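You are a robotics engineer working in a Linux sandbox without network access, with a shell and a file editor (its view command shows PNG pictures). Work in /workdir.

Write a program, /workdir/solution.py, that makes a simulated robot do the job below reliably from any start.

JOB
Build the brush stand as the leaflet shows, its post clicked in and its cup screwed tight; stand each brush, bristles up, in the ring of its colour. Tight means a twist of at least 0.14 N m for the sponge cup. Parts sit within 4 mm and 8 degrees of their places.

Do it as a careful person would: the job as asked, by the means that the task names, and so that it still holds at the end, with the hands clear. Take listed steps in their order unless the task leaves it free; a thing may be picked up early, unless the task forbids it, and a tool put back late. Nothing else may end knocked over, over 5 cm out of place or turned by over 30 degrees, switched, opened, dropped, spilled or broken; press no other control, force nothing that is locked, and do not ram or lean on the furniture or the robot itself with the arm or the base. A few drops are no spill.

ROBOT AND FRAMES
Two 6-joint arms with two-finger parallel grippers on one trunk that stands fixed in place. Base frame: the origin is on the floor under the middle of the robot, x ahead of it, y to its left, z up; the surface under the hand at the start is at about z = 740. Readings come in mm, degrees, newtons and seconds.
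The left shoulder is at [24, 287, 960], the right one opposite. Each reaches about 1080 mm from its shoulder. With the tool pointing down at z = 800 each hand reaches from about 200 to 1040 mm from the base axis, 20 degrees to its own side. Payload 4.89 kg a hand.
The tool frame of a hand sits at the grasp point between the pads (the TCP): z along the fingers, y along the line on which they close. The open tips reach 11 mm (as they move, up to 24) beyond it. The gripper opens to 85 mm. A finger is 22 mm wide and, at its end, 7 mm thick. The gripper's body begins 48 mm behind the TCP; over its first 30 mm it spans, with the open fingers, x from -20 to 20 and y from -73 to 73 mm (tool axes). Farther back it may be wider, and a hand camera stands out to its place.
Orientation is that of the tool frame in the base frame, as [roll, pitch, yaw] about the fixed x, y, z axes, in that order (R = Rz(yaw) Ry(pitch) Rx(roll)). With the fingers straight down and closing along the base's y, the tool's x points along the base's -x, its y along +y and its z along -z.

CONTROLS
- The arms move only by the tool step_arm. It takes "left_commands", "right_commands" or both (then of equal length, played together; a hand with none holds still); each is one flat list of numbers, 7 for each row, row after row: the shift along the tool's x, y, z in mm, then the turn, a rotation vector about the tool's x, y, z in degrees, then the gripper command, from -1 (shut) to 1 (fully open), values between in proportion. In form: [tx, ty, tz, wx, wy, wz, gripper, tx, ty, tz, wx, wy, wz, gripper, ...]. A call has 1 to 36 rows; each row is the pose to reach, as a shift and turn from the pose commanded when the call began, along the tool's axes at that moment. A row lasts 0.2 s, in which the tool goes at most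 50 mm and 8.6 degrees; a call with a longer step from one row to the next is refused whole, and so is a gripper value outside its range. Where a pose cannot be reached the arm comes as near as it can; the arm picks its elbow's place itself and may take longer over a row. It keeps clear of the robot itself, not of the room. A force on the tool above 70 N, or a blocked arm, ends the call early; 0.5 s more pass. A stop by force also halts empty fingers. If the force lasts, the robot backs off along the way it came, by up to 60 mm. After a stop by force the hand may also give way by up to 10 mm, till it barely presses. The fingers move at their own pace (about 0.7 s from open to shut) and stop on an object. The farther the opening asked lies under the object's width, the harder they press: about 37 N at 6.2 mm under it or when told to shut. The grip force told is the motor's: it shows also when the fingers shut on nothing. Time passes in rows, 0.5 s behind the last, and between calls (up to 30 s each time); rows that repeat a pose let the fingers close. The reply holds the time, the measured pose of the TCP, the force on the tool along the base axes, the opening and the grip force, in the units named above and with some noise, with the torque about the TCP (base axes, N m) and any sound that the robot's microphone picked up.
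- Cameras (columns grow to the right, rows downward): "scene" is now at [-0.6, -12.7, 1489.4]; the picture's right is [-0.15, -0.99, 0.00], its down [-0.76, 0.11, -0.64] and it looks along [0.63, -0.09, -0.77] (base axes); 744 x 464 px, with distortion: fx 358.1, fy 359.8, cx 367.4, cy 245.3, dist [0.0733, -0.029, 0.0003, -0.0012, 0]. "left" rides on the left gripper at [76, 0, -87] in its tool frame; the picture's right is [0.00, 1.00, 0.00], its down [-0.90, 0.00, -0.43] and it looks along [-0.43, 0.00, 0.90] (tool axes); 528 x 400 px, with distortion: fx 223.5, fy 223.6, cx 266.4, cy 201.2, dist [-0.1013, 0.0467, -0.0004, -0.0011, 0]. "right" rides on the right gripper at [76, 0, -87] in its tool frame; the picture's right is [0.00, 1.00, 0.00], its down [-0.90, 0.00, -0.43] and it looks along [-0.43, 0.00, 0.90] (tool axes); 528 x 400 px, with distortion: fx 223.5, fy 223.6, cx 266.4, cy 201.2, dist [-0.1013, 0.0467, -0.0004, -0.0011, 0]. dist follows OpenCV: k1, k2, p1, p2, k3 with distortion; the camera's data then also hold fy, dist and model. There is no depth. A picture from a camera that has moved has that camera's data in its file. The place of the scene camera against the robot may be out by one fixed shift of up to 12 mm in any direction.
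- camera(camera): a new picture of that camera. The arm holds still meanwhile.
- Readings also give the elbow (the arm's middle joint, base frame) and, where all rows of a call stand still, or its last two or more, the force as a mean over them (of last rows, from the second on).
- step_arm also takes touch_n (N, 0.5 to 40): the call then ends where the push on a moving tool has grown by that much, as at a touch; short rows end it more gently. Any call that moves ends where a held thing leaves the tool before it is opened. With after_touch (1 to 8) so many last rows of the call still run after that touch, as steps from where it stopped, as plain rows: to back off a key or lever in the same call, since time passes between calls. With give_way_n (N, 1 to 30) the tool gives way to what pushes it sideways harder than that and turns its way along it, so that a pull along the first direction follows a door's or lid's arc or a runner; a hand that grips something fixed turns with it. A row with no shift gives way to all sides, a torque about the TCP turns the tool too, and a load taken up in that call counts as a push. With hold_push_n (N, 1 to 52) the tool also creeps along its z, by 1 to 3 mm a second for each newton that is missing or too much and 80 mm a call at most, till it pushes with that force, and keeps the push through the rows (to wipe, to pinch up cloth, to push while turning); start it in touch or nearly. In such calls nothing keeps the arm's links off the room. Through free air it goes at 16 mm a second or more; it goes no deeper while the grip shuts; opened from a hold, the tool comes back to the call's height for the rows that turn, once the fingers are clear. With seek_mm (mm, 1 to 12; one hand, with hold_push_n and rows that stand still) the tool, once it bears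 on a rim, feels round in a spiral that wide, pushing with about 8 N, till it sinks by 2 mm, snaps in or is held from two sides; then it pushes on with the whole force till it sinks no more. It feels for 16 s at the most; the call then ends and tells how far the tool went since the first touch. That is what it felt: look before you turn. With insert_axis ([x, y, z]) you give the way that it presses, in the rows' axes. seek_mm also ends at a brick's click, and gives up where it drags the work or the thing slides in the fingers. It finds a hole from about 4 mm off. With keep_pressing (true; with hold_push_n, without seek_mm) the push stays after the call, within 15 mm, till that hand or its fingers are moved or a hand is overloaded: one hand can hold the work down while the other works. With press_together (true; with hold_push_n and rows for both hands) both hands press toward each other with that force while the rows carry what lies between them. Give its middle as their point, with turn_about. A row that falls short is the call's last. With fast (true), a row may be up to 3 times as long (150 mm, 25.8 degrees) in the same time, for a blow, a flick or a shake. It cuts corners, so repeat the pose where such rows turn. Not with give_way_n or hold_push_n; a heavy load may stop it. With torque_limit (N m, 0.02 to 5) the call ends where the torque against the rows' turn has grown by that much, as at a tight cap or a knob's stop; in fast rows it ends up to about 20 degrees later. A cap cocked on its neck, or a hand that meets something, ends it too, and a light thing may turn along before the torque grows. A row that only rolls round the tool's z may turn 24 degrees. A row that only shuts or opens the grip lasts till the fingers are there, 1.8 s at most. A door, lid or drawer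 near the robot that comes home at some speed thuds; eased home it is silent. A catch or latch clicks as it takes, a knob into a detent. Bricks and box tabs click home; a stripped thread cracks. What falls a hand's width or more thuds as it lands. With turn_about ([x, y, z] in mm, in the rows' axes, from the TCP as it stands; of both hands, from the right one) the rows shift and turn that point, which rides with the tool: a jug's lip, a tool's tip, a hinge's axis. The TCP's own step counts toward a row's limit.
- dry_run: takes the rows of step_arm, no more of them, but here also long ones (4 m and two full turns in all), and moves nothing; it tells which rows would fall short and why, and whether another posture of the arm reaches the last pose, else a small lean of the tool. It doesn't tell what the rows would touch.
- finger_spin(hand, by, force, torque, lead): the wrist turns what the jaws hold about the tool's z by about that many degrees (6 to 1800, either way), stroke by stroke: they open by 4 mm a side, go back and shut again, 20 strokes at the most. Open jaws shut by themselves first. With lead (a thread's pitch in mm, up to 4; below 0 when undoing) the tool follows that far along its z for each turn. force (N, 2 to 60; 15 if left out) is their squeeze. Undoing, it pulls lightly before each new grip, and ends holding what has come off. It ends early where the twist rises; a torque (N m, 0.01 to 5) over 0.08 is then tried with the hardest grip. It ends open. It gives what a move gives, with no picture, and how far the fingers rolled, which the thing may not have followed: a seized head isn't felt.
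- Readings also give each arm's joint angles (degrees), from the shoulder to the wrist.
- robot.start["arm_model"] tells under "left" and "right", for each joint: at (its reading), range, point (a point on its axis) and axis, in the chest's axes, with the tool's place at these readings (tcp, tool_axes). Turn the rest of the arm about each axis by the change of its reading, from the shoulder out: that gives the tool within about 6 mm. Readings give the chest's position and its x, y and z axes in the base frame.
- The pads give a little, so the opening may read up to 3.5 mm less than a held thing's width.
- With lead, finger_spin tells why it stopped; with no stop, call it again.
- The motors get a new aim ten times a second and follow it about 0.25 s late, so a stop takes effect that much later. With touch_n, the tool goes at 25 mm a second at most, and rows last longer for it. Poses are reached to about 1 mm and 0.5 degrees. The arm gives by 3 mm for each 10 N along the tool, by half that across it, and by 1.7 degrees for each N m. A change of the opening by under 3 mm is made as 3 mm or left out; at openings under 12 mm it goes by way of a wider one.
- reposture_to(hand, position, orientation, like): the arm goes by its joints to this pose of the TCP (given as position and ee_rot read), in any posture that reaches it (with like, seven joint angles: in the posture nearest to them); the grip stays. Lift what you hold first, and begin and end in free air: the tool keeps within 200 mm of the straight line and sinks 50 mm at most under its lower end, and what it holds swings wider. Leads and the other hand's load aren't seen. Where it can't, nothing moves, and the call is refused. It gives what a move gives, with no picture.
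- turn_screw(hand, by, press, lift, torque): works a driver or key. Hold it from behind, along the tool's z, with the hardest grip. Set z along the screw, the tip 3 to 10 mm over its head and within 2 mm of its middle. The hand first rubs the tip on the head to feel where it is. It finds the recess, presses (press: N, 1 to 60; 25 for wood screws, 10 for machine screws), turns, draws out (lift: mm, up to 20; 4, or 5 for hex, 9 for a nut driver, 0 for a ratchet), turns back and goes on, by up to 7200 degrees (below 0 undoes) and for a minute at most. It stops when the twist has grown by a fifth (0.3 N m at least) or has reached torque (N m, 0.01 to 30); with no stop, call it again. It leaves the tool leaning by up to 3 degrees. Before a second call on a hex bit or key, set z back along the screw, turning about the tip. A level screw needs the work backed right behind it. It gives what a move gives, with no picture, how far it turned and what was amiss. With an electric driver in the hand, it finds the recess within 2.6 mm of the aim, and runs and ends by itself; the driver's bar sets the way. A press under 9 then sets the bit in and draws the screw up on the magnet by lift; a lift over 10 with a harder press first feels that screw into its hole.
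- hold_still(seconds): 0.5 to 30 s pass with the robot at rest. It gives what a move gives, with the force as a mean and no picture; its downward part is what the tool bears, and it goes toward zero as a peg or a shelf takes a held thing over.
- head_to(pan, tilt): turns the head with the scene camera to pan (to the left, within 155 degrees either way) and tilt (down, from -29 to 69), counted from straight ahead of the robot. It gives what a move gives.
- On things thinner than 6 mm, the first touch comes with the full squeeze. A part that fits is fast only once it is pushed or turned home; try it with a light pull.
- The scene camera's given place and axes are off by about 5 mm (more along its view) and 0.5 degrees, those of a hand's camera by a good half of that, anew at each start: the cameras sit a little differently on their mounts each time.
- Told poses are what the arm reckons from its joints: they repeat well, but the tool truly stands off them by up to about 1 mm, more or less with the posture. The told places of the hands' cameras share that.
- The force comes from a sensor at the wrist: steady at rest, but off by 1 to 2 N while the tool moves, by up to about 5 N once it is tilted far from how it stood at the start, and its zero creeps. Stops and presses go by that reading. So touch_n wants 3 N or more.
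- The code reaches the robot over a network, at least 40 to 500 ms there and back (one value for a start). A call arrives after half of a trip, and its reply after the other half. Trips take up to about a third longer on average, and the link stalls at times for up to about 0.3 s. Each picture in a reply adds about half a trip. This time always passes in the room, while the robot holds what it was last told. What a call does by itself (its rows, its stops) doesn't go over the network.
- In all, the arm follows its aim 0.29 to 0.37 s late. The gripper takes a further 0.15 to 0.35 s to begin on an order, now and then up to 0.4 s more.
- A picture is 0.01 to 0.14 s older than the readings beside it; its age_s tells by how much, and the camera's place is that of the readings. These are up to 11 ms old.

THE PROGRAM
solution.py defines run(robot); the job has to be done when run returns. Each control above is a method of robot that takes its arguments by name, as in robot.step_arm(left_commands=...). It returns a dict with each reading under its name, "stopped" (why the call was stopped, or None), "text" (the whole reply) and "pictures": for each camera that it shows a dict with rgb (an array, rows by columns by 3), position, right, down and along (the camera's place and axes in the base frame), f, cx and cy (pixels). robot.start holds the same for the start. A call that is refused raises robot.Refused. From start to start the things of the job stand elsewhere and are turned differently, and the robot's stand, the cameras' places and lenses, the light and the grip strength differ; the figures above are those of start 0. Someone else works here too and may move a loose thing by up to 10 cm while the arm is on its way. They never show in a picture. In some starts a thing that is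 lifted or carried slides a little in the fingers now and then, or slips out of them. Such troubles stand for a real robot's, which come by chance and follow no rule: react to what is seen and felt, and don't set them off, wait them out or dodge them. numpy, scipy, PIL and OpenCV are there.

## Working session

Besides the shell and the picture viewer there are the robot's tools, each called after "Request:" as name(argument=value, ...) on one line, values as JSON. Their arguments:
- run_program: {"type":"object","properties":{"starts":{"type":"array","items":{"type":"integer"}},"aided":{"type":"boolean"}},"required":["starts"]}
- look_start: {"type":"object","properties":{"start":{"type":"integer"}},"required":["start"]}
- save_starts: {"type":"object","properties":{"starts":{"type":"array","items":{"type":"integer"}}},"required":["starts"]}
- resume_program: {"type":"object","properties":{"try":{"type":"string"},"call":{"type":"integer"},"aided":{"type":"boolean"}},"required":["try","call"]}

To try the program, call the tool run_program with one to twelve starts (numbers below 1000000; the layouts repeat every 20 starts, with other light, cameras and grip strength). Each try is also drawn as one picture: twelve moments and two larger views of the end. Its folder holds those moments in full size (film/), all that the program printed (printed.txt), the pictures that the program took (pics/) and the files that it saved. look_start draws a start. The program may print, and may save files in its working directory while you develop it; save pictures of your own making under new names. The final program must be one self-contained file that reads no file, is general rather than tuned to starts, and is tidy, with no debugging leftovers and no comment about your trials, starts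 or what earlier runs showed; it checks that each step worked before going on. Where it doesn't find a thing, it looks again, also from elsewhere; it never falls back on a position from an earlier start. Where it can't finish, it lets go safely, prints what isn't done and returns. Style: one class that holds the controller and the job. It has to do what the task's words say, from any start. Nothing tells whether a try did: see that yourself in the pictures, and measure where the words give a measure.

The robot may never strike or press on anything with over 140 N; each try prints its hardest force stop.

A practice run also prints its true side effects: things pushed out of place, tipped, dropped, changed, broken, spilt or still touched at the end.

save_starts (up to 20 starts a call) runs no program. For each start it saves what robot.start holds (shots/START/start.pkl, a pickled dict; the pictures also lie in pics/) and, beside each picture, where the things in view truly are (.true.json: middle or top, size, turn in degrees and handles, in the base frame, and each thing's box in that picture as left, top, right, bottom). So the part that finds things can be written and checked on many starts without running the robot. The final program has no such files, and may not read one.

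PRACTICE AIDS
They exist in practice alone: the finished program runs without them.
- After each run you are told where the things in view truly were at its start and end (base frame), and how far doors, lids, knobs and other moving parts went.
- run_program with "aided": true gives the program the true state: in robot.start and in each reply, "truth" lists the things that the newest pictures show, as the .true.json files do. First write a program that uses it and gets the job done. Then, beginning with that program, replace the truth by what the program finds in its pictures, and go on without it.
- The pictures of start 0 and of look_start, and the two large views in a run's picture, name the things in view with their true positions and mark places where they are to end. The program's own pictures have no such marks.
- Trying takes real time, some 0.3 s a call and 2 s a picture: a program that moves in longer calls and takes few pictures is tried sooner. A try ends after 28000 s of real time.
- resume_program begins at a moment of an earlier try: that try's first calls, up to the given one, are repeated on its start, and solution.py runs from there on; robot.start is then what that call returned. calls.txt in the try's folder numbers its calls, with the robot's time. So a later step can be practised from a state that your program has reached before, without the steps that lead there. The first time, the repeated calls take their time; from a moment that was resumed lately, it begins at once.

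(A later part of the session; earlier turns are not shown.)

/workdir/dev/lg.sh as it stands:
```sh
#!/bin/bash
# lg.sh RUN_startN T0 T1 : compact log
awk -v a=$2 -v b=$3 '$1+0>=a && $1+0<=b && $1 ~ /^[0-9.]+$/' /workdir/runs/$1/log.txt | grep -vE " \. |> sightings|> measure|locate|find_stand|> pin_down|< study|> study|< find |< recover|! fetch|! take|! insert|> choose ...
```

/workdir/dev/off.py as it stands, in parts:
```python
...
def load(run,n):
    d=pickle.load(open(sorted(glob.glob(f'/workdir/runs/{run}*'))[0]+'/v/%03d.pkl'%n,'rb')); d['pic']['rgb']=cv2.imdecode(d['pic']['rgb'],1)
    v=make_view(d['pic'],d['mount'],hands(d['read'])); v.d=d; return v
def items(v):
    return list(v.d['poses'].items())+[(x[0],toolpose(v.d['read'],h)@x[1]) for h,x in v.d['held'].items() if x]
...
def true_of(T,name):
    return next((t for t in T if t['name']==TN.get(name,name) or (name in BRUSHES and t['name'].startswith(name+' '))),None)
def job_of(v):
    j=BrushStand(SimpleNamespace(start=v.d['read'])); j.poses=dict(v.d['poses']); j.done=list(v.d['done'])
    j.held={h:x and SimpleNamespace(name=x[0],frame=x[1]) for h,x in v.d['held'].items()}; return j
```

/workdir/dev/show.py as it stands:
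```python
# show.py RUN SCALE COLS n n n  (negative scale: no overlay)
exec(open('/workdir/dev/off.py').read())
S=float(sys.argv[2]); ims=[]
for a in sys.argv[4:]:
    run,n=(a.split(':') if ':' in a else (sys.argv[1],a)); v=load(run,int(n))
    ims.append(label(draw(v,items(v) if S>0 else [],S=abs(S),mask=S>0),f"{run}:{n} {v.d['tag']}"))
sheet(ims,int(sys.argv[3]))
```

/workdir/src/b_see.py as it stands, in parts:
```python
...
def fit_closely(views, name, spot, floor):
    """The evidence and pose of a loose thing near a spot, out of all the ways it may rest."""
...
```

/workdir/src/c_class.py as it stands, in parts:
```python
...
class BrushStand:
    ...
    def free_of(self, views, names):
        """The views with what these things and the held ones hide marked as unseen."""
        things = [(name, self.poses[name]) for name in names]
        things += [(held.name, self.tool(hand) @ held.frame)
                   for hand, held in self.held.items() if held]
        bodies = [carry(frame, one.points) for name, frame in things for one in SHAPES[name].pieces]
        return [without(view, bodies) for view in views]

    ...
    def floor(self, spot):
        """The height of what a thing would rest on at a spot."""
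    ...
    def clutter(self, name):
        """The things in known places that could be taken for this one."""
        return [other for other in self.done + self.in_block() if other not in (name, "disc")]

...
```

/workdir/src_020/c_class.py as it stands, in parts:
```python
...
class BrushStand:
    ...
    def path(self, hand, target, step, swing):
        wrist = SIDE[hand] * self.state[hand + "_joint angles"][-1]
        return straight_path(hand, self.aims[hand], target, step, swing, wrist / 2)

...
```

```bash
cd /workdir; grep -hE "EGG|LEAN" runs/028_start*/log.txt | sed -e 's/  */ /g' | cut -c1-130; for s in 233 220 235; do echo == $s; grep DROP runs/028_start$s/log.txt; dev/lg.sh 028_start$s 100 230 150 | grep -vE "search|find_parts|measure True|\[\]$" | head -12; done
```

```text
 626.7 LEAN 16.0
 647.0 EGG 3 egg [673.8 -49.4 903.7] yaw 171.1 tilt 0.6 | err [ 0.8 -0.4 -1.3] yaw -14.0 tilt 0
 557.2 LEAN 16.0
 571.2 EGG 3 egg [ 573.8 -149.1 903.9] yaw -33.8 tilt 1.8 | err [ 0.8 0.9 -1.1] yaw -12.0 tilt 0
 544.5 LEAN 16.0
 562.1 EGG 3 egg [673.5 -51.5 904.3] yaw -96.3 tilt 0.6 | err [ 0.5 -0.5 -0.7] yaw 146.0 tilt 0
 628.5 LEAN 40.0
 642.4 EGG 3 egg [562.1 5.8 904.2] yaw 155.5 tilt 42.4 | err [ 2.1 -0.2 -0.8] yaw -19.0 tilt 46
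 683.2 EGG 3 egg [570.9 1. 904.5] yaw 52.4 tilt 0.2 | err [ 0.9 -0. -0.5] yaw -21.0 tilt 0
 624.6 LEAN 16.0
 639.5 EGG 3 egg [522.4 -99.6 905.4] yaw 132.8 tilt 1.3 | err [ 0.4 -0.6 0.4] yaw 139.0 tilt 0
== 233
  80.0    DROP post tip at [599.  104.7 807. ]
 121.2 [(1.36, [671, 173, 765], 0)]
 121.2 [(0.75, [481, 327, 754], 89), (0.5, [312, 0, 754], 89), (0.47, [482, 322, 758], 0), (0.35, [320, -4, 758], 0), (0.35, [851, -117, 758], 0)]
 121.2 [(0.59, [561, 112, 776], 0), (0.5, [547, 179, 770], 89), (0.46, [535, 179, 776], 0), (0.42, [561, 111, 770], 89)]
 121.2 [(0.85, [541, 179, 770], 0), (0.69, [544, 178, 774], 69), (0.43, [557, 113, 774], 69), (0.42, [562, 112, 770], 0)]
 121.2 [(0.9, [503, 117, 783], 0), (0.78, [502, 110, 773], 114), (0.76, [503, 110, 775], 95), (0.74, [503, 111, 777], 77)]
v23  121.2 > unseen left ['post']
v24 v25 v26  138.8 score [('post', 0.0)]
 138.8 < unseen ['post'] 
 138.8 > install left post
 138.8 > find left post
v27 v28 v29 v30  150.7 [(0.31, [597, 67, 744], 89), (0.31, [597, 65, 744], 89)]
 162.4 < pin_down False 
== 220
  90.7    DROP post tip at [534.  195.  827.2]
 136.4 [(1.37, [624, 183, 766], 0)]
 136.4 [(0.6, [531, 110, 760], 89), (0.6, [531, 110, 760], 89)]
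 136.4 [(0.7, [474, 265, 774], 0), (0.43, [478, 264, 770], 89)]
 136.4 [(0.53, [486, 179, 776], 0), (0.52, [487, 179, 770], 89), (0.43, [517, 113, 770], 89), (0.39, [510, 111, 776], 0), (0.31, [531, 97, 770], 89)]
 136.4 [(0.82, [492, 179, 770], 0), (0.7, [494, 182, 774], 69), (0.37, [517, 111, 774], 69), (0.33, [515, 112, 770], 0)]
 136.4 [(0.88, [461, 113, 783], 0), (0.75, [461, 106, 773], 114), (0.75, [461, 106, 775], 95), (0.75, [461, 107, 777], 77)]
 165.5 < pin_down False 
v26  165.5 > unseen left ['post']
v27 v28 v29  182.2 score [('post', 0.0)]
 182.2 < unseen ['post'] 
 182.2 > install left post
 182.2 > find left post
== 235
  85.4    DROP post tip at [546.2 134.2 827. ]
 129.3 [(1.31, [632, 205, 765], 0)]
 129.3 [(0.66, [552, 61, 744], 89)]
 129.3 [(0.7, [492, 279, 774], 0), (0.53, [493, 281, 770], 89)]
 129.3 [(0.64, [524, 129, 776], 0), (0.53, [459, 199, 770], 89), (0.51, [462, 200, 776], 0), (0.43, [526, 127, 770], 89), (0.34, [528, 53, 754], 89), 
 129.3 [(0.9, [457, 200, 770], 0), (0.75, [456, 203, 774], 69), (0.47, [524, 128, 770], 0), (0.47, [525, 125, 774], 69)]
 129.3 [(0.9, [408, 135, 761], 77), (0.83, [409, 134, 759], 95), (0.8, [410, 135, 757], 114), (0.66, [416, 137, 767], 0)]
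v23 v24 v25  149.3 [(0.71, [551, 63, 744], 89)]
 149.3 < pin_down True  post [551.4 62.2 745.3] yaw -149.2 tilt 90.1 | err [-2.6 -1.8 1.3] yaw 211.0 tilt 90
 149.3 > install left post
v26 v27 v28  166.4 [(0.62, [564, 70, 744], 89)]
 166.4 < pin_down True  post [552.3 62.7 745.4] yaw -149.1 tilt 89.9 | err [-1.7 -1.3 1.4] yaw 211.0 tilt 90
 166.4 > take left post
```

```bash
cd /workdir && python3 dev/show.py 028_start233 1 3 26 27 028_start220:20 028_start220:23 028_start235:26 028_start235:27
```

```text
(no output)
```

View /workdir/pics/a.png

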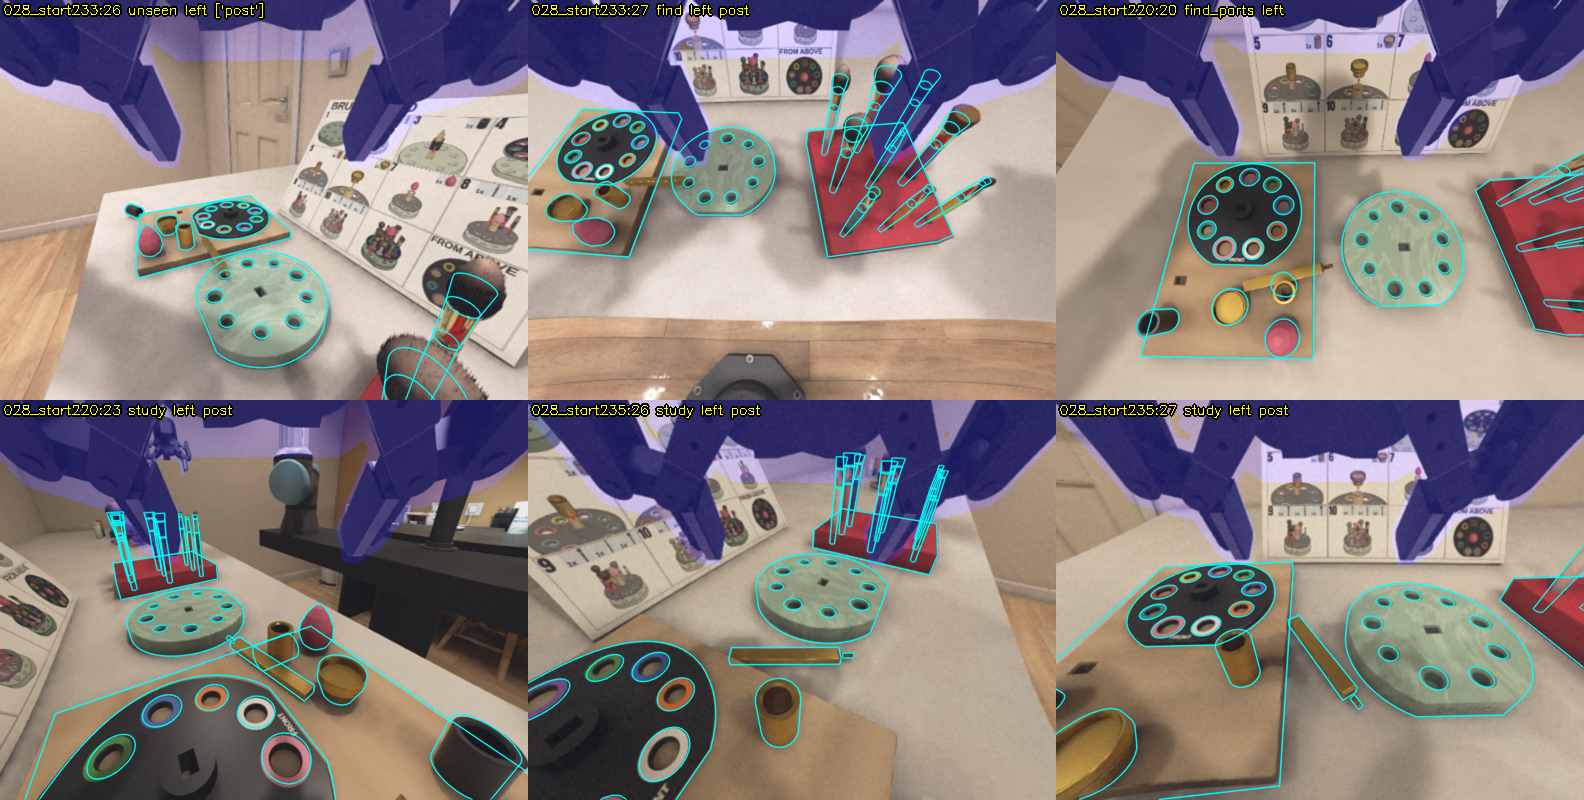

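```bash
cd /workdir && dev/lg.sh 028_start235 166 300 150 | grep -vE "search|find_parts|\[\]$" | head -30; cat > dev/t37.py <<'E'
# evidence of true fits and of confusions in close views
exec(open('/workdir/dev/off.py').read())
import os,collections,itertools
res=collections.defaultdict(list)
for d in sorted(glob.glob('/workdir/runs/02[78]_start*'))[::2]:
    r=os.path.basename(d); tags=[(int(f[-7:-4]),pickle.load(open(f,'rb'))['tag']) for f in sorted(glob.glob(d+'/v/*.pkl'))]; seen=set()
    for tag,g in itertools.groupby(tags,key=lambda t:t[1]):
        ns=[n for n,_ in g][:3]; name=' '.join(tag.split()[2:])
        if not tag.startswith('study') or name not in('post','gold sleeve','cup') or name in seen: continue
        seen.add(name); vs=[load(r,n) for n in ns]; j=job_of(vs[0]); T=[true_of(v.d['truth'].values(),name) for v in vs]; T=[t for t in T if t]
        if not T: continue
        c=np.array(T[0]['centre']); vs=j.free_of(vs,j.clutter(name))
        for other in ('post','gold sleeve','cup'): res[name,other].append(fit_closely(vs,other,c,j.floor(c))[0])
for k,v in res.items(): print('true',k[0],'as',k[1],np.sort(v))
E
time python3 dev/t37.py
```

```text
v28  166.4 [(0.62, [564, 70, 744], 89)]
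 166.4 < pin_down True  post [552.3 62.7 745.4] yaw -149.1 tilt 89.9 | err [-1.7 -1.3 1.4] yaw 211.0 tilt 90
 166.4 > take left post
 166.4 > set_aside left post
 166.4 > take left post
 166.4 < set_aside False  post [552.3 62.7 745.4] yaw -149.1 tilt 89.9 | err [-1.7 -1.3 1.4] yaw 211.0 tilt 90
 166.4 > make_room left post
v29 v30 v31  183.8 [(0.65, [523, 129, 776], 0), (0.47, [530, 133, 770], 89)]
 183.8 < pin_down True  gold sleeve [524. 129.2 776. ] yaw 0.6 tilt 0.0 | err [-2. -1.8 0. ] yaw 6.0 tilt 0
 183.8 > set_aside left gold sleeve
 183.8 [((0.04), ([ 0., -0., 0.]), 51), ((0.02), ([-30., -0., 0.]), 51)]
 183.8 [((0.04), ([-30., -0., 0.]), 51), ((0.02), ([-30., -0., 0.]), 51)]
 183.8 > take left gold sleeve
 183.8 [((0.03), ([-14.4, -0. , 0. ]), 51), ((0.04), ([ 0., -0., 0.]), 51)]
v32  193.3 < measure False  gold sleeve [524. 129.2 776. ] yaw 0.6 tilt 0.0 | err [ 35. -60.8 7. ] yaw 147.0 tilt 90
 193.3 ! set_aside ('the gold sleeve is not where it was')
 193.3 ! make_room ('the gold sleeve is not where it was')
 193.3 ! install ('the gold sleeve is not where it was')
 193.3 > recover left post False
 235.9 [(1.32, [632, 206, 765], 0)]
 235.9 [(0.66, [552, 62, 744], 89)]
 235.9 [(0.7, [492, 279, 774], 0), (0.52, [492, 282, 770], 89)]
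 235.9 [(0.62, [487, 188, 770], 89), (0.54, [448, 206, 770], 89), (0.53, [444, 205, 776], 0), (0.39, [494, 184, 776], 0), (0.34, [530, 51, 754], 89), 
 235.9 [(0.8, [450, 205, 770], 0), (0.66, [450, 209, 774], 69), (0.52, [487, 185, 774], 69), (0.43, [488, 187, 770], 0)]
 235.9 [(0.88, [408, 135, 761], 77), (0.85, [410, 135, 759], 95), (0.82, [409, 135, 757], 114), (0.66, [416, 137, 767], 0)]
v39 v40 v41  256.3 [(0.72, [552, 62, 744], 89)]
 256.3 < pin_down True  post [552. 62.5 745.2] yaw -149.1 tilt 90.0 | err [-2. -1.5 1.2] yaw 211.0 tilt 90
 256.3 > install left post
v42 v43 v44  273.1 [(0.62, [564, 70, 744], 89)]
 273.1 < pin_down True  post [551.8 62.6 745.8] yaw -149.2 tilt 89.8 | err [-2.2 -1.4 1.8] yaw 211.0 tilt 90
true post as post [1.17 1.17 1.19 1.2  1.2  1.2  1.21 1.21 1.21 1.24]
true post as gold sleeve [0.4  0.41 0.42 0.45 0.48 0.52 0.52 0.53 0.53 0.54]
true post as cup [0.22 0.22 0.22 0.24 0.28 0.28 0.29 0.29 0.3  0.31]
true gold sleeve as post [0.14 0.15 0.15 0.18 0.2  0.23 0.27 0.29 0.29]
true gold sleeve as gold sleeve [1.05 1.24 1.29 1.3  1.36 1.41 1.43 1.45 1.48]
true gold sleeve as cup [0.52 0.52 0.58 0.58 0.59 0.65 0.66 0.68 0.75]
true cup as post [0.11 0.13 0.14 0.14 0.16 0.16 0.16 0.18]
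true cup as gold sleeve [0.49 0.5  0.53 0.53 0.57 0.57 0.59 0.61]
true cup as cup [1.06 1.16 1.18 1.26 1.27 1.31 1.36 1.38]
real	0m52.159s
user	0m52.031s
sys	0m0.225s
```

```bash
cd /workdir && wc -l src/*.py && cat build.sh && ls dev
```

```text
  462 src/a_head.py
  472 src/b_see.py
  872 src/c_class.py
 1806 total
#!/bin/bash
cd /workdir
cat src/a_head.py src/b_see.py src/c_class.py > solution.py
if [ -n "$1" ]; then cat dev/wrap.py >> solution.py; fi
if [ -n "$2" ]; then cat dev/$2.py >> solution.py; fi
python3 -m py_compile solution.py && wc -l solution.py
E.npy
brief.sh
cal0.npy
cam.py
crop.py
drops.pkl
e1.py
e10.py
e11.py
e12.py
e13.py
e14.py
e2.py
e3.py
e4.py
e5.py
e6.py
e7.py
e8.py
e9.py
ed.py
held.py
lastview.sh
lg.sh
lib0.py
m1.py
m2.py
m3.py
m4.py
m5.py
m6.py
mont.py
off.py
p1.py
p2.py
p3.py
p4.py
show.py
sum.sh
t1.py
t10.py
t11.py
t12.py
t13.py
t14.py
t15.py
t16.py
t17.py
t18.py
t19.py
t2.py
t20.py
t21.py
t22.py
t23.py
t24.py
t25.py
t26.py
t27.py
t28.py
t29.py
t3.py
t30.py
t31.py
t32.py
t33.py
t34.py
t35.py
t36.py
t37.py
t4.py
t5.py
t6.py
t7.py
t8.py
t9.py
wrap.py
```

```bash
cd /workdir && cat src/a_head.py
```

```text
"""Builds the brush stand and stands each brush in the ring of its colour.

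Lengths are in mm, angles in degrees, forces in N. A pose is a 4 x 4 matrix in
the base frame. A thing's own frame has its origin in the middle of its
underside and z along its axis.
"""
from contextlib import suppress
from functools import lru_cache
from itertools import islice, product
from types import SimpleNamespace

import cv2
import numpy as np
from scipy.ndimage import gaussian_filter, maximum_filter
from scipy.optimize import least_squares, linear_sum_assignment, minimize
from scipy.spatial.distance import cdist
from scipy.spatial.transform import Rotation

HANDS = ("left", "right")
OTHER = {"left": "right", "right": "left"}
SIDE = {"left": 1, "right": -1}
X, Y, Z = np.eye(3)
DOWN = np.diag([-1.0, 1.0, -1.0])

# The parts in the leaflet's order. Heights of each one's underside over the foot's: at its
# place, where it first meets the stand, and up to where it may come to a stop on its way in.
PARTS = {
    "post": (6.0, 22.0, 15.0), "black sleeve": (22.0, 127.5, 60.0), "disc": (58.0, 127.5, 66.0),
    "gold sleeve": (78.0, 127.5, 90.0), "cup": (118.5, 127.5, 124.5), "egg": (137.0, 146.0, 142.0),
}
BRUSH_HEIGHTS = (6.0, 64.5, 16.0)
BRUSH_ORDER = ("purple", "green", "yellow", "red", "teal", "pink", "white", "orange", "blue")
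ORDER = (*PARTS, *BRUSH_ORDER)
# The post's tip meets the gripper's palm before this sleeve is down; it slides the rest.
SLIDE = {"black sleeve": 20.0}
# The pitch of the cup's thread, and the twist in N m that leaves it safely tight.
PITCH, TIGHT = 0.8, 0.2
# How deep the post stands in the parts board, and how thick it is across its broad faces.
POST_SLOT, POST_THICKNESS = 12.0, 9.0
# The opening that holds the soft egg.
EGG_GRIP = 25.0

# Brushes in the order of their rings, anticlockwise from the back:
# the handle's diameter and length, the whole length, the head's radius.
BRUSHES = {
    "purple": (16.0, 102, 159, 13.5), "yellow": (11.0, 100, 144, 4.5),
    "red": (14.5, 100, 163, 13.0), "teal": (11.0, 102, 149, 5.5),
    "pink": (16.0, 101, 173, 17.0), "white": (13.0, 103, 167, 10.0),
    "orange": (11.0, 97, 139, 4.5), "blue": (14.0, 103, 163, 11.0),
    "green": (11.0, 100, 139, 4.0),
}
RING_CIRCLE = 60.0
BLOCK_HOLES = [(x, y, 6.0) for x in (-75, 0, 75) for y in (-60, 0, 60)]

# Colours against the table's white: hue, its tolerance, then the ranges of
# chroma and of lightness, both as logarithms.
COLOURS = {
    "mint": (155, 40, 0.07, 0.45, -1.3, 9), "wood": (52, 28, 0.11, 0.42, -1.1, 9),
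    "gold": (62, 26, 0.36, 9, -9, 9), "brass": (68, 26, 0.17, 9, -9, 9),
    "black": (0, 180, -9, 0.40, -9, -0.85), "white": (0, 180, -9, 0.24, -0.85, 9),
    "rose": (-20, 14, 0.33, 9, -1.1, 9), "crimson": (-10, 16, 0.42, 9, -9, 9),
    "purple": (-62, 24, 0.27, 9, -1.4, 9), "yellow": (72, 17, 0.40, 9, -1.3, 9),
    "red": (-7, 13, 0.50, 9, -9, 9), "teal": (183, 24, 0.24, 9, -1.5, 9),
    "pink": (-22, 16, 0.20, 0.72, -1.0, 9), "orange": (36, 17, 0.40, 9, -1.3, 9),
    "blue": (240, 25, 0.28, 9, -1.5, 9), "green": (130, 28, 0.25, 9, -1.6, 9),
}

# Straight edges of the open gripper's outline, on its +y side (tool frame).
GRIPPER_EDGES = np.array([
    [[11.07, 46, 7.09], [11.07, 51, 7.09]], [[-3, 42.1, 9.49], [8, 42.1, 9.49]],
    [[-9.84, 42.11, -26], [-9.84, 42.11, 1]], [[16.88, 25, -54.5], [16.88, 33, -45.14]],
    [[11.45, 9, -49.5], [11.45, 14, -49.5]], [[12.86, 72.79, -42], [12.86, 72.02, -48]],
    [[8.23, 54.97, -13], [8.23, 54.98, -23]], [[8.39, 60, -32.5], [8.39, 64, -34.04]],
])
OPEN = 85.0
TABLE = 740.0
WRIST = 242.0
READY = 65.0
# From the foot, to a hand's own side: where it waits, and from where it watches the stand.
PARKING, LOOKOUT = (-100, 560, 280), (-30, 400, 280)


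# ---------------------------------------------------------------- geometry

def turn(axis, degrees):
    return Rotation.from_rotvec(np.asarray(axis, float) * np.radians(degrees)).as_matrix()


def pose(place=(0, 0, 0), axes=None):
    matrix = np.eye(4)
    matrix[:3, 3] = place
    if axes is not None:
        matrix[:3, :3] = axes
    return matrix


def pointing(place, axis):
    """The pose whose z is along an axis and whose y is level."""
    yaw, tilt = np.degrees([np.arctan2(axis[1], axis[0]), np.arccos(np.clip(axis[2], -1, 1))])
    return pose(place, turn(Z, yaw) @ turn(Y, tilt))


def inverse(frame):
    return pose(-frame[:3, :3].T @ frame[:3, 3], frame[:3, :3].T)


def carry(frame, points):
    return np.asarray(points, float) @ frame[:3, :3].T + frame[:3, 3]


def shifted(frame, by):
    return pose(frame[:3, 3] + by, frame[:3, :3])


def nudged(frame, change, about=(0, 0, 0)):
    """The pose after a shift and a turn about a point, all in its own axes."""
    axes = turn(change[3:], 1)
    return frame @ pose(np.asarray(change[:3]) + about - axes @ about, axes)


def wrap(degrees):
    return (degrees + 180.0) % 360.0 - 180.0


def yaw_of(frame):
    return np.degrees(np.arctan2(-frame[0, 1], frame[1, 1]))


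def tilt_of(frame):
    return np.degrees(np.arccos(np.clip(frame[2, 2], -1, 1)))


def lies(frame):
    return tilt_of(frame) > 55


def spin_of(frame):
    """How far a lying thing is rolled about its axis, in whole quarter turns."""
    return 90 * round(np.degrees(np.arctan2(frame[2, 1], -frame[2, 0])) / 90)


def gap(one, other):
    return float(np.linalg.norm(one[:3, 3] - other[:3, 3]))


def angle_between(one, other):
    return np.degrees(np.arccos(np.clip((np.sum(one[:3, :3] * other[:3, :3]) - 1) / 2, -1, 1)))


def raised(frame, height):
    return shifted(frame, (height - frame[2, 3]) * Z)


def backed_off(tool, by):
    return shifted(tool, -by * tool[:3, 2])


def tool_axes(yaw, lean=0.0, roll=0.0):
    """Fingers down; with a positive lean the camera's side of the hand is low."""
    return turn(Z, yaw) @ turn(Y, -lean) @ turn(X, roll) @ DOWN


def upright(tool):
    return pose(tool[:3, 3], tool_axes(yaw_of(tool)))


def heading(hand, tool):
    """The direction in which the arm reaches out for a pose."""
    x, y, _ = carry(tool, -WRIST * Z) - (60, 420 * SIDE[hand], 0)
    return np.degrees(np.arctan2(y, x) + SIDE[hand] * np.arcsin(133 / max(np.hypot(x, y), 133)))


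def tool_angles(hand, tool, wrist=0.0):
    """Yaw, lean and roll; the yaw is the one that turns the wrist by about `wrist`."""
    yaw, pitch, roll = Rotation.from_matrix(tool[:3, :3] @ DOWN).as_euler("ZYX", degrees=True)
    middle = heading(hand, tool) + wrist
    return np.array([middle + wrap(yaw - middle), -pitch, roll])


def straight_path(hand, start, target, step, swing, wrist=0.0):
    """Poses along a line, gentle at both ends, that keep the wrist within its range."""
    first = tool_angles(hand, start, wrist)
    change = tool_angles(hand, target) - first
    if abs(wrap(change[0])) < 10:
        change[0] = wrap(change[0])
    angle = np.hypot(*change[:2]) + abs(change[2])
    count = int(np.ceil(max(gap(start, target) / step, angle / swing, 1)))
    shares = np.append((np.arange(count) + 0.5) / count, 1.0)
    return [pose(start[:3, 3] + share * (target - start)[:3, 3],
                 tool_axes(*(first + share * change))) for share in shares]


def path_through(hand, corners, step, swing, wrist):
    return [tool for start, end in zip(corners, corners[1:])
            for tool in straight_path(hand, start, end, step, swing, wrist)]


def facing(point, distance, yaw, lean):
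    """The tool's pose in which its camera has a free view of a point."""
    axes = tool_axes(yaw, lean)
    return pose(point - axes @ (76 - 0.17 * distance, 0, distance - 87), axes)


CAMERA_MOUNT = pose((76, 0, -87), np.array([[0, 1, 0], [-0.9026, 0, -0.4305],
                                            [-0.4305, 0, 0.9026]]).T)


# ------------------------------------------------------------------ shapes

def lathe(profile, grow=0.0, at=(0, 0), sides=24):
    """Points on a round body, given as (height, radius) pairs."""
    heights, radii = np.array(profile, float).T
    if len(heights) > 1:
        heights[[0, -1]] += (-grow, grow)
    angle = np.linspace(0, 2 * np.pi, sides, endpoint=False)
    return np.vstack([np.column_stack([at[0] + (r + grow) * np.cos(angle),
                                       at[1] + (r + grow) * np.sin(angle),
                                       np.full(sides, z)]) for z, r in zip(heights, radii)])


def brick(low, high, grow=0.0):
    return np.array([(x, y, z) for x in (low[0] - grow, high[0] + grow)
                     for y in (low[1] - grow, high[1] + grow)
                     for z in (low[2] - grow, high[2] + grow)], float)


def plate(height, grow=0.0):
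    """The outline that foot and disc share: round, with a flat at the front."""
    points = lathe([(0, 86), (height, 86)], grow, sides=72)
    points[:, 0] = np.maximum(points[:, 0], -78 - grow)
    return points


def piece(colour, shape, *size, weight=1.0, band=3.5, **more):
    """A convex part of a thing in one colour, and the band round it that is not."""
    return SimpleNamespace(colour=colour, weight=weight, points=shape(*size, **more),
                           halo=shape(*size, grow=band, **more))


def ring_place(colour):
    return turn(Z, 40 * list(BRUSHES).index(colour)) @ (RING_CIRCLE * X)


def make_shapes():
    """For each thing: its pieces as seen, its bulk as stacked cylinders, the width and height
    of its grip, its tilts when lying, and the turn after which it is alike again."""
    def thing(pieces, bulk=(), width=0.0, grip=0.0, tilts=(), alike=15, seen=0.3):
        points = np.vstack([one.points for one in pieces])
        skin = [lathe([(z, radius) for z in np.linspace(low, high, 2 + int(high - low) // 15)],
                      sides=8 + int(radius) // 2) for low, high, radius in bulk]
        skin = np.vstack(skin or [points])
        return SimpleNamespace(pieces=pieces, points=points, outlines=[pieces[0].points], bulk=bulk,
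                               skin=skin, length=skin[:, 2].max(), width=width, grip=grip,
                               tilts=tilts, alike=alike, seen=seen)

    def box(colour, low, high):
        return thing([piece(colour, brick, low, high, band=8)], alike=180)

    def rings(colour_of, height, extra, **more):
        return [piece(colour_of(colour), lathe, [(height, size[0] / 2 + extra)],
                      at=ring_place(colour), **more) for colour, size in BRUSHES.items()]

    egg = [(0, 8.5), (6, 15.6), (16, 19.4), (28, 18.7), (42, 12.4), (54, 3.5)]
    shapes = {
        "table": box("white", (-2000, -2000, -50), (2000, 2000, 0)),
        "leaflet": box("white", (0, -260, -20), (150, 260, 335)),
        "board": box("laden wood", (-140, -105, 0), (140, 105, 16)),
        "block": box("crimson", (-104.5, -87.5, 0), (104.5, 87.5, 36)),
        "foot": thing([piece("mint", plate, 22)] + rings(lambda _: "hollow", 22, 3.3, weight=0.06),
                      [(0, 22, 86)], alike=360),
        "post": thing([piece("gold", brick, (-4.5, -7, 0), (4.5, 7, 107)),
                       piece("brass", lathe, [(111, 2.5), (121, 2.5)], weight=0.2, band=2.5)],
                      [(0, 109, 7), (109, 121, 2.5)], 14, 80, (90,), 180),
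        "black sleeve": thing([piece("black", lathe, [(0, 13.5), (36, 13.5)])],
                              [(0, 36, 13.5)], 27, 31, (90,)),
        "disc": thing([piece("black", plate, 6.5, weight=0.5)]
                      + rings(lambda colour: colour, 6.5, 8.4, weight=0.2, band=7),
                      [(0, 6.5, 86), (6.5, 20, 16)], 32, 21.5, (), 360),
        "bare disc": thing([piece("black", plate, 6.5)]),
        "gold sleeve": thing([piece("gold", lathe, [(0, 13.5), (40, 13.5)])],
                             [(0, 40, 13.5)], 27, 28, (90,)),
        "cup": thing([piece("gold", lathe, [(0, 14), (17, 20.3), (27, 20.3)])],
                     [(0, 14, 14), (14, 27, 20.5)], 41, 23, (69,)),
        "egg": thing([piece("rose", lathe, egg)], [(0, 5, 14), (5, 36, 19.5), (36, 54, 13)],
                     39, 26, (77, 95, 114)),
    }
    shapes["cup"].outlines = [lathe([(0, 14), (16, 14)]), lathe([(16, 20.3), (27, 20.3)])]
    for colour, (width, handle, length, head) in BRUSHES.items():
        radius, neck, waist = width / 2, min(132, length - 10), 0.75 * head
        grip = [(0, 0.72 * radius), (72, radius), (handle, 0.95 * radius)]
        crown = [piece("brass", lathe, [(handle, radius), (neck, waist)], weight=0.4),
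                 piece("black", lathe, [(neck, waist), ((neck + length) / 2, 0.9 * head)], weight=0.4)]
        bulk = [(0, 116, radius), (116, neck + 4, max(radius, waist)), (neck + 4, length, head)]
        tilt = 90 - np.degrees(max(0.28 * radius / 72, (0.9 * head - 0.72 * radius) / length))
        shapes[colour] = thing([piece(colour, lathe, grip)] + crown, bulk, width, 85, (tilt,), seen=0.15)
        shapes[colour + " top"] = thing([piece(colour, lathe, grip[1:])] + crown, bulk, seen=0.25)
    return shapes


SHAPES = make_shapes()


def middle_of(name):
    return Z * SHAPES[name].length / 2


def knuckle_depth(opening):
    """Where the fingers' joints lie along the tool's z."""
    return np.sqrt(57.5 ** 2 - (opening / 2 - 5.7) ** 2) - 77.5


def tip_depth(opening):
    return knuckle_depth(opening) + 44.5


def gripper_parts(opening):
    """The gripper as convex prisms: an outline in y and z, and half a thickness."""
    pad, joint = opening / 2, knuckle_depth(opening)
    crank = np.interp(opening, (0, 45, 85), (-65, -77, -89))
    side = [
        ([(pad, joint + 7), (pad, joint + 44.5), (pad + 7, joint + 44.5), (pad + 13, joint + 34),
          (pad + 14, joint + 7)], 11),
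        ([(pad + 1, joint + 7), (pad + 14, joint + 7), (pad + 32, joint - 2),
          (pad + 30, joint - 12), (pad + 1, joint - 6)], 13.5),
        ([(pad + 1, joint + 3), (pad + 14, joint - 2), (20, -80), (6, -75)], 19.5),
        ([(pad + 19, joint - 4), (pad + 32, joint - 3), (70, crank), (54, crank)], 13.5),
    ]
    mirrored = [([(-y, z) for y, z in outline], half) for outline, half in side]
    body = [([(-20, -48), (20, -48), (38, -64), (-38, -64)], 20),
            ([(-22, -62), (22, -62), (38, -80), (-38, -80)], 32)]
    return side + mirrored + body


@lru_cache(maxsize=None)
def gripper_balls(opening):
    """The hand, its camera and the wrist as balls: x, y, z, radius."""
    balls = [(82, 0, -98, 24), (62, 0, -125, 14), (0, 0, -WRIST, 65)]
    balls += [(0, 0, z, 42) for z in (-110, -140, -170, -200)]
    for outline, half in gripper_parts(opening):
        for start, end in zip(outline, outline[1:] + outline[:1]):
            steps = int(np.hypot(*np.subtract(end, start)) / 8) + 1
            balls += [(x, y, z, 0) for y, z in np.linspace(start, end, steps, endpoint=False)
                      for x in np.linspace(-half, half, 2 + int(half / 6))]
    return np.array(balls, float)


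def arm_balls(hand, tool, opening):
    """The hand and the joints of the wrist, as balls in the base frame."""
    balls = gripper_balls(round(opening))
    across = turn(Z, heading(hand, tool)) @ Y
    ahead = np.cross(tool[:3, 2], across)
    joint = carry(tool, -WRIST * Z) - 100 * ahead / np.linalg.norm(ahead)
    return np.vstack([np.column_stack([carry(tool, balls[:, :3]), balls[:, 3]])]
                     + [np.append(joint + SIDE[hand] * out * across, 62) for out in (0, 65, 130)])


def distance_to(name, frame, points):
    """How far points lie outside a thing; negative inside it."""
    def outside(*beyond):
        beyond = np.array(beyond)
        return np.linalg.norm(np.maximum(beyond, 0), axis=0) + np.minimum(beyond.max(0), 0)

    shape, local = SHAPES[name], carry(inverse(frame), points)
    if not shape.bulk:
        return outside(*np.maximum(shape.skin.min(0) - local, local - shape.skin.max(0)).T)
    out, up = np.hypot(local[:, 0], local[:, 1]), local[:, 2]
    return np.min([outside(out - radius, np.maximum(low - up, up - high))
                   for low, high, radius in shape.bulk], 0)


def room_for(balls, things):
    """The least distance of some balls from each thing that is within 20 mm."""
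    rooms = [20.0]
    for name, frame in things.items():
        skin, reach = carry(frame, SHAPES[name].skin), balls[:, 3:] + 20
        near = balls[((balls[:, :3] > skin.min(0) - reach)
                      & (balls[:, :3] < skin.max(0) + reach)).all(1)]
        if len(near):
            rooms.append((distance_to(name, frame, near[:, :3]) - near[:, 3]).min())
    return np.array(rooms)


def crowding(hand, tools, opening, things):
    """A cost for passing close to things with the hand at these poses."""
    rooms = room_for(np.vstack([arm_balls(hand, tool, opening) for tool in tools]), things)
    return np.exp(-rooms / 3).sum() if rooms.min() > 0.8 else np.inf


def exposure(name, frame, tool, things):
    """How much of a thing's length a hand's camera would see from a pose."""
    eye = (tool @ CAMERA_MOUNT)[:3, 3]
    points = carry(frame, np.linspace(0.3, 1.7, 6)[:, None] * middle_of(name))
    rays = np.linspace(points, eye, 50)[4:].reshape(-1, 3)
    room = np.min([distance_to(other, at, rays) for other, at in things.items() if other != name], 0)
    share = np.mean(room.reshape(-1, len(points)).min(0) > 2)
    if name not in BRUSHES:
        return share
    sight = eye - points.mean(0)
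    return share * min(0.75, np.linalg.norm(np.cross(sight, frame[:3, 2])) / np.linalg.norm(sight))


def grasp_depth(name, frame, grip, lean):
    """How far beyond the TCP a thing is held, so that the fingers stay off what it rests on."""
    shape = SHAPES[name]
    tool = frame @ pose(grip * Z, tool_axes(-spin_of(frame), abs(lean)))
    lowest = carry(tool, [(x, 0, tip_depth(shape.width)) for x in (-11, 11)])[:, 2].min()
    floor = carry(frame, shape.points)[:, 2].min()
    return max(15.0 if lean else 10.0, (lowest - floor - 2.0) / min(tool[2, 2], -0.1))


def holds_for(name, frame, target):
    """The heights and leans of the grips that may bring a thing to a target, the best first.

    A long thing is stood up only with the camera low, from where that sees its end."""
    grips, leans = [SHAPES[name].grip], [0]
    if lies(target):
        leans = [side * (tilt_of(target) + more) for more in (0, 15, -15, 30) for side in (1, -1)]
        if name == "post" or "sleeve" in name:
            grips = [share * grips[0] for share in (1, 0.7, 0.4)]
        elif name in BRUSHES:
            grips = (70, 95, 45, 120, 20)
            leans = [side * lean for lean in (90, 70, 110, 50, 130, 35, 145) for side in (1, -1)]
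    elif name in BRUSHES:
        leans = (45, 35, 55, 25, 65)
    elif lies(frame):
        leans = (45, 55, 35, 65) + (() if name == "post" else (-55, -65))
    return [(grip, lean, grasp_depth(name, target if lies(target) else frame, grip, lean))
            for lean in leans for grip in grips]


def ways_to_hold(hand, name, frame, hold, things, any_side):
    """The free ways for a hand to come to a thing at a pose, and to leave with it or without."""
    (grip, lean, depth), shape, ways = hold, SHAPES[name], []
    others = {other: at for other, at in things.items() if other != name}
    yaws = range(0, 360, 90 if name == "post" else 15)
    for yaw in yaws if any_side else [180 * (lean < 0) - spin_of(frame)]:
        tool = backed_off(frame @ pose(grip * Z, tool_axes(yaw, lean)), depth)
        wrist = abs(wrap(tool_angles(hand, tool)[0] - heading(hand, tool)))
        if tool[2, 2] > -0.3 or wrist > 160:
            continue
        width = POST_THICKNESS if name == "post" and yaw % 180 else shape.width
        shut = [shifted(tool, up * Z) for up in (20, 40, 65, 90, 120)]
        apart = [backed_off(tool, by) for by in (0, 20, 40)]
        apart += [shifted(backed_off(tool, READY), up * Z) for up in (0, 30, 60)]
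        cost = 0.0005 * wrist + 0.1 * (shape.width - width) + crowding(hand, shut, width, others)
        if cost < np.inf:
            more, opening = min((crowding(hand, apart, opening, {**others, name: frame}), opening)
                                for opening in (width + 12, width + 24))
            if more < np.inf:
                ways.append(SimpleNamespace(
                    cost=cost + more, yaw=yaw, tool=tool, opening=opening, width=width, grip=grip,
                    grasp=inverse(frame) @ tool, in_reach=None))
    return ways


def between_pads(name, held, grip):
    """A thing's pose in the tool frame once the pads have centred and squared it."""
    x, y, z = held[:3, 2]
    axes = turn((-z, 0, x) / np.hypot(x, z), -np.degrees(np.arcsin(y))) @ held[:3, :3]
    if name == "post":
        axes = axes @ turn(Z, 45 - (np.degrees(np.arctan2(axes[1, 0], axes[1, 1])) + 45) % 90)
    return pose(carry(held, grip * Z) * (1, 0, 1) - axes @ (grip * Z), axes)
```

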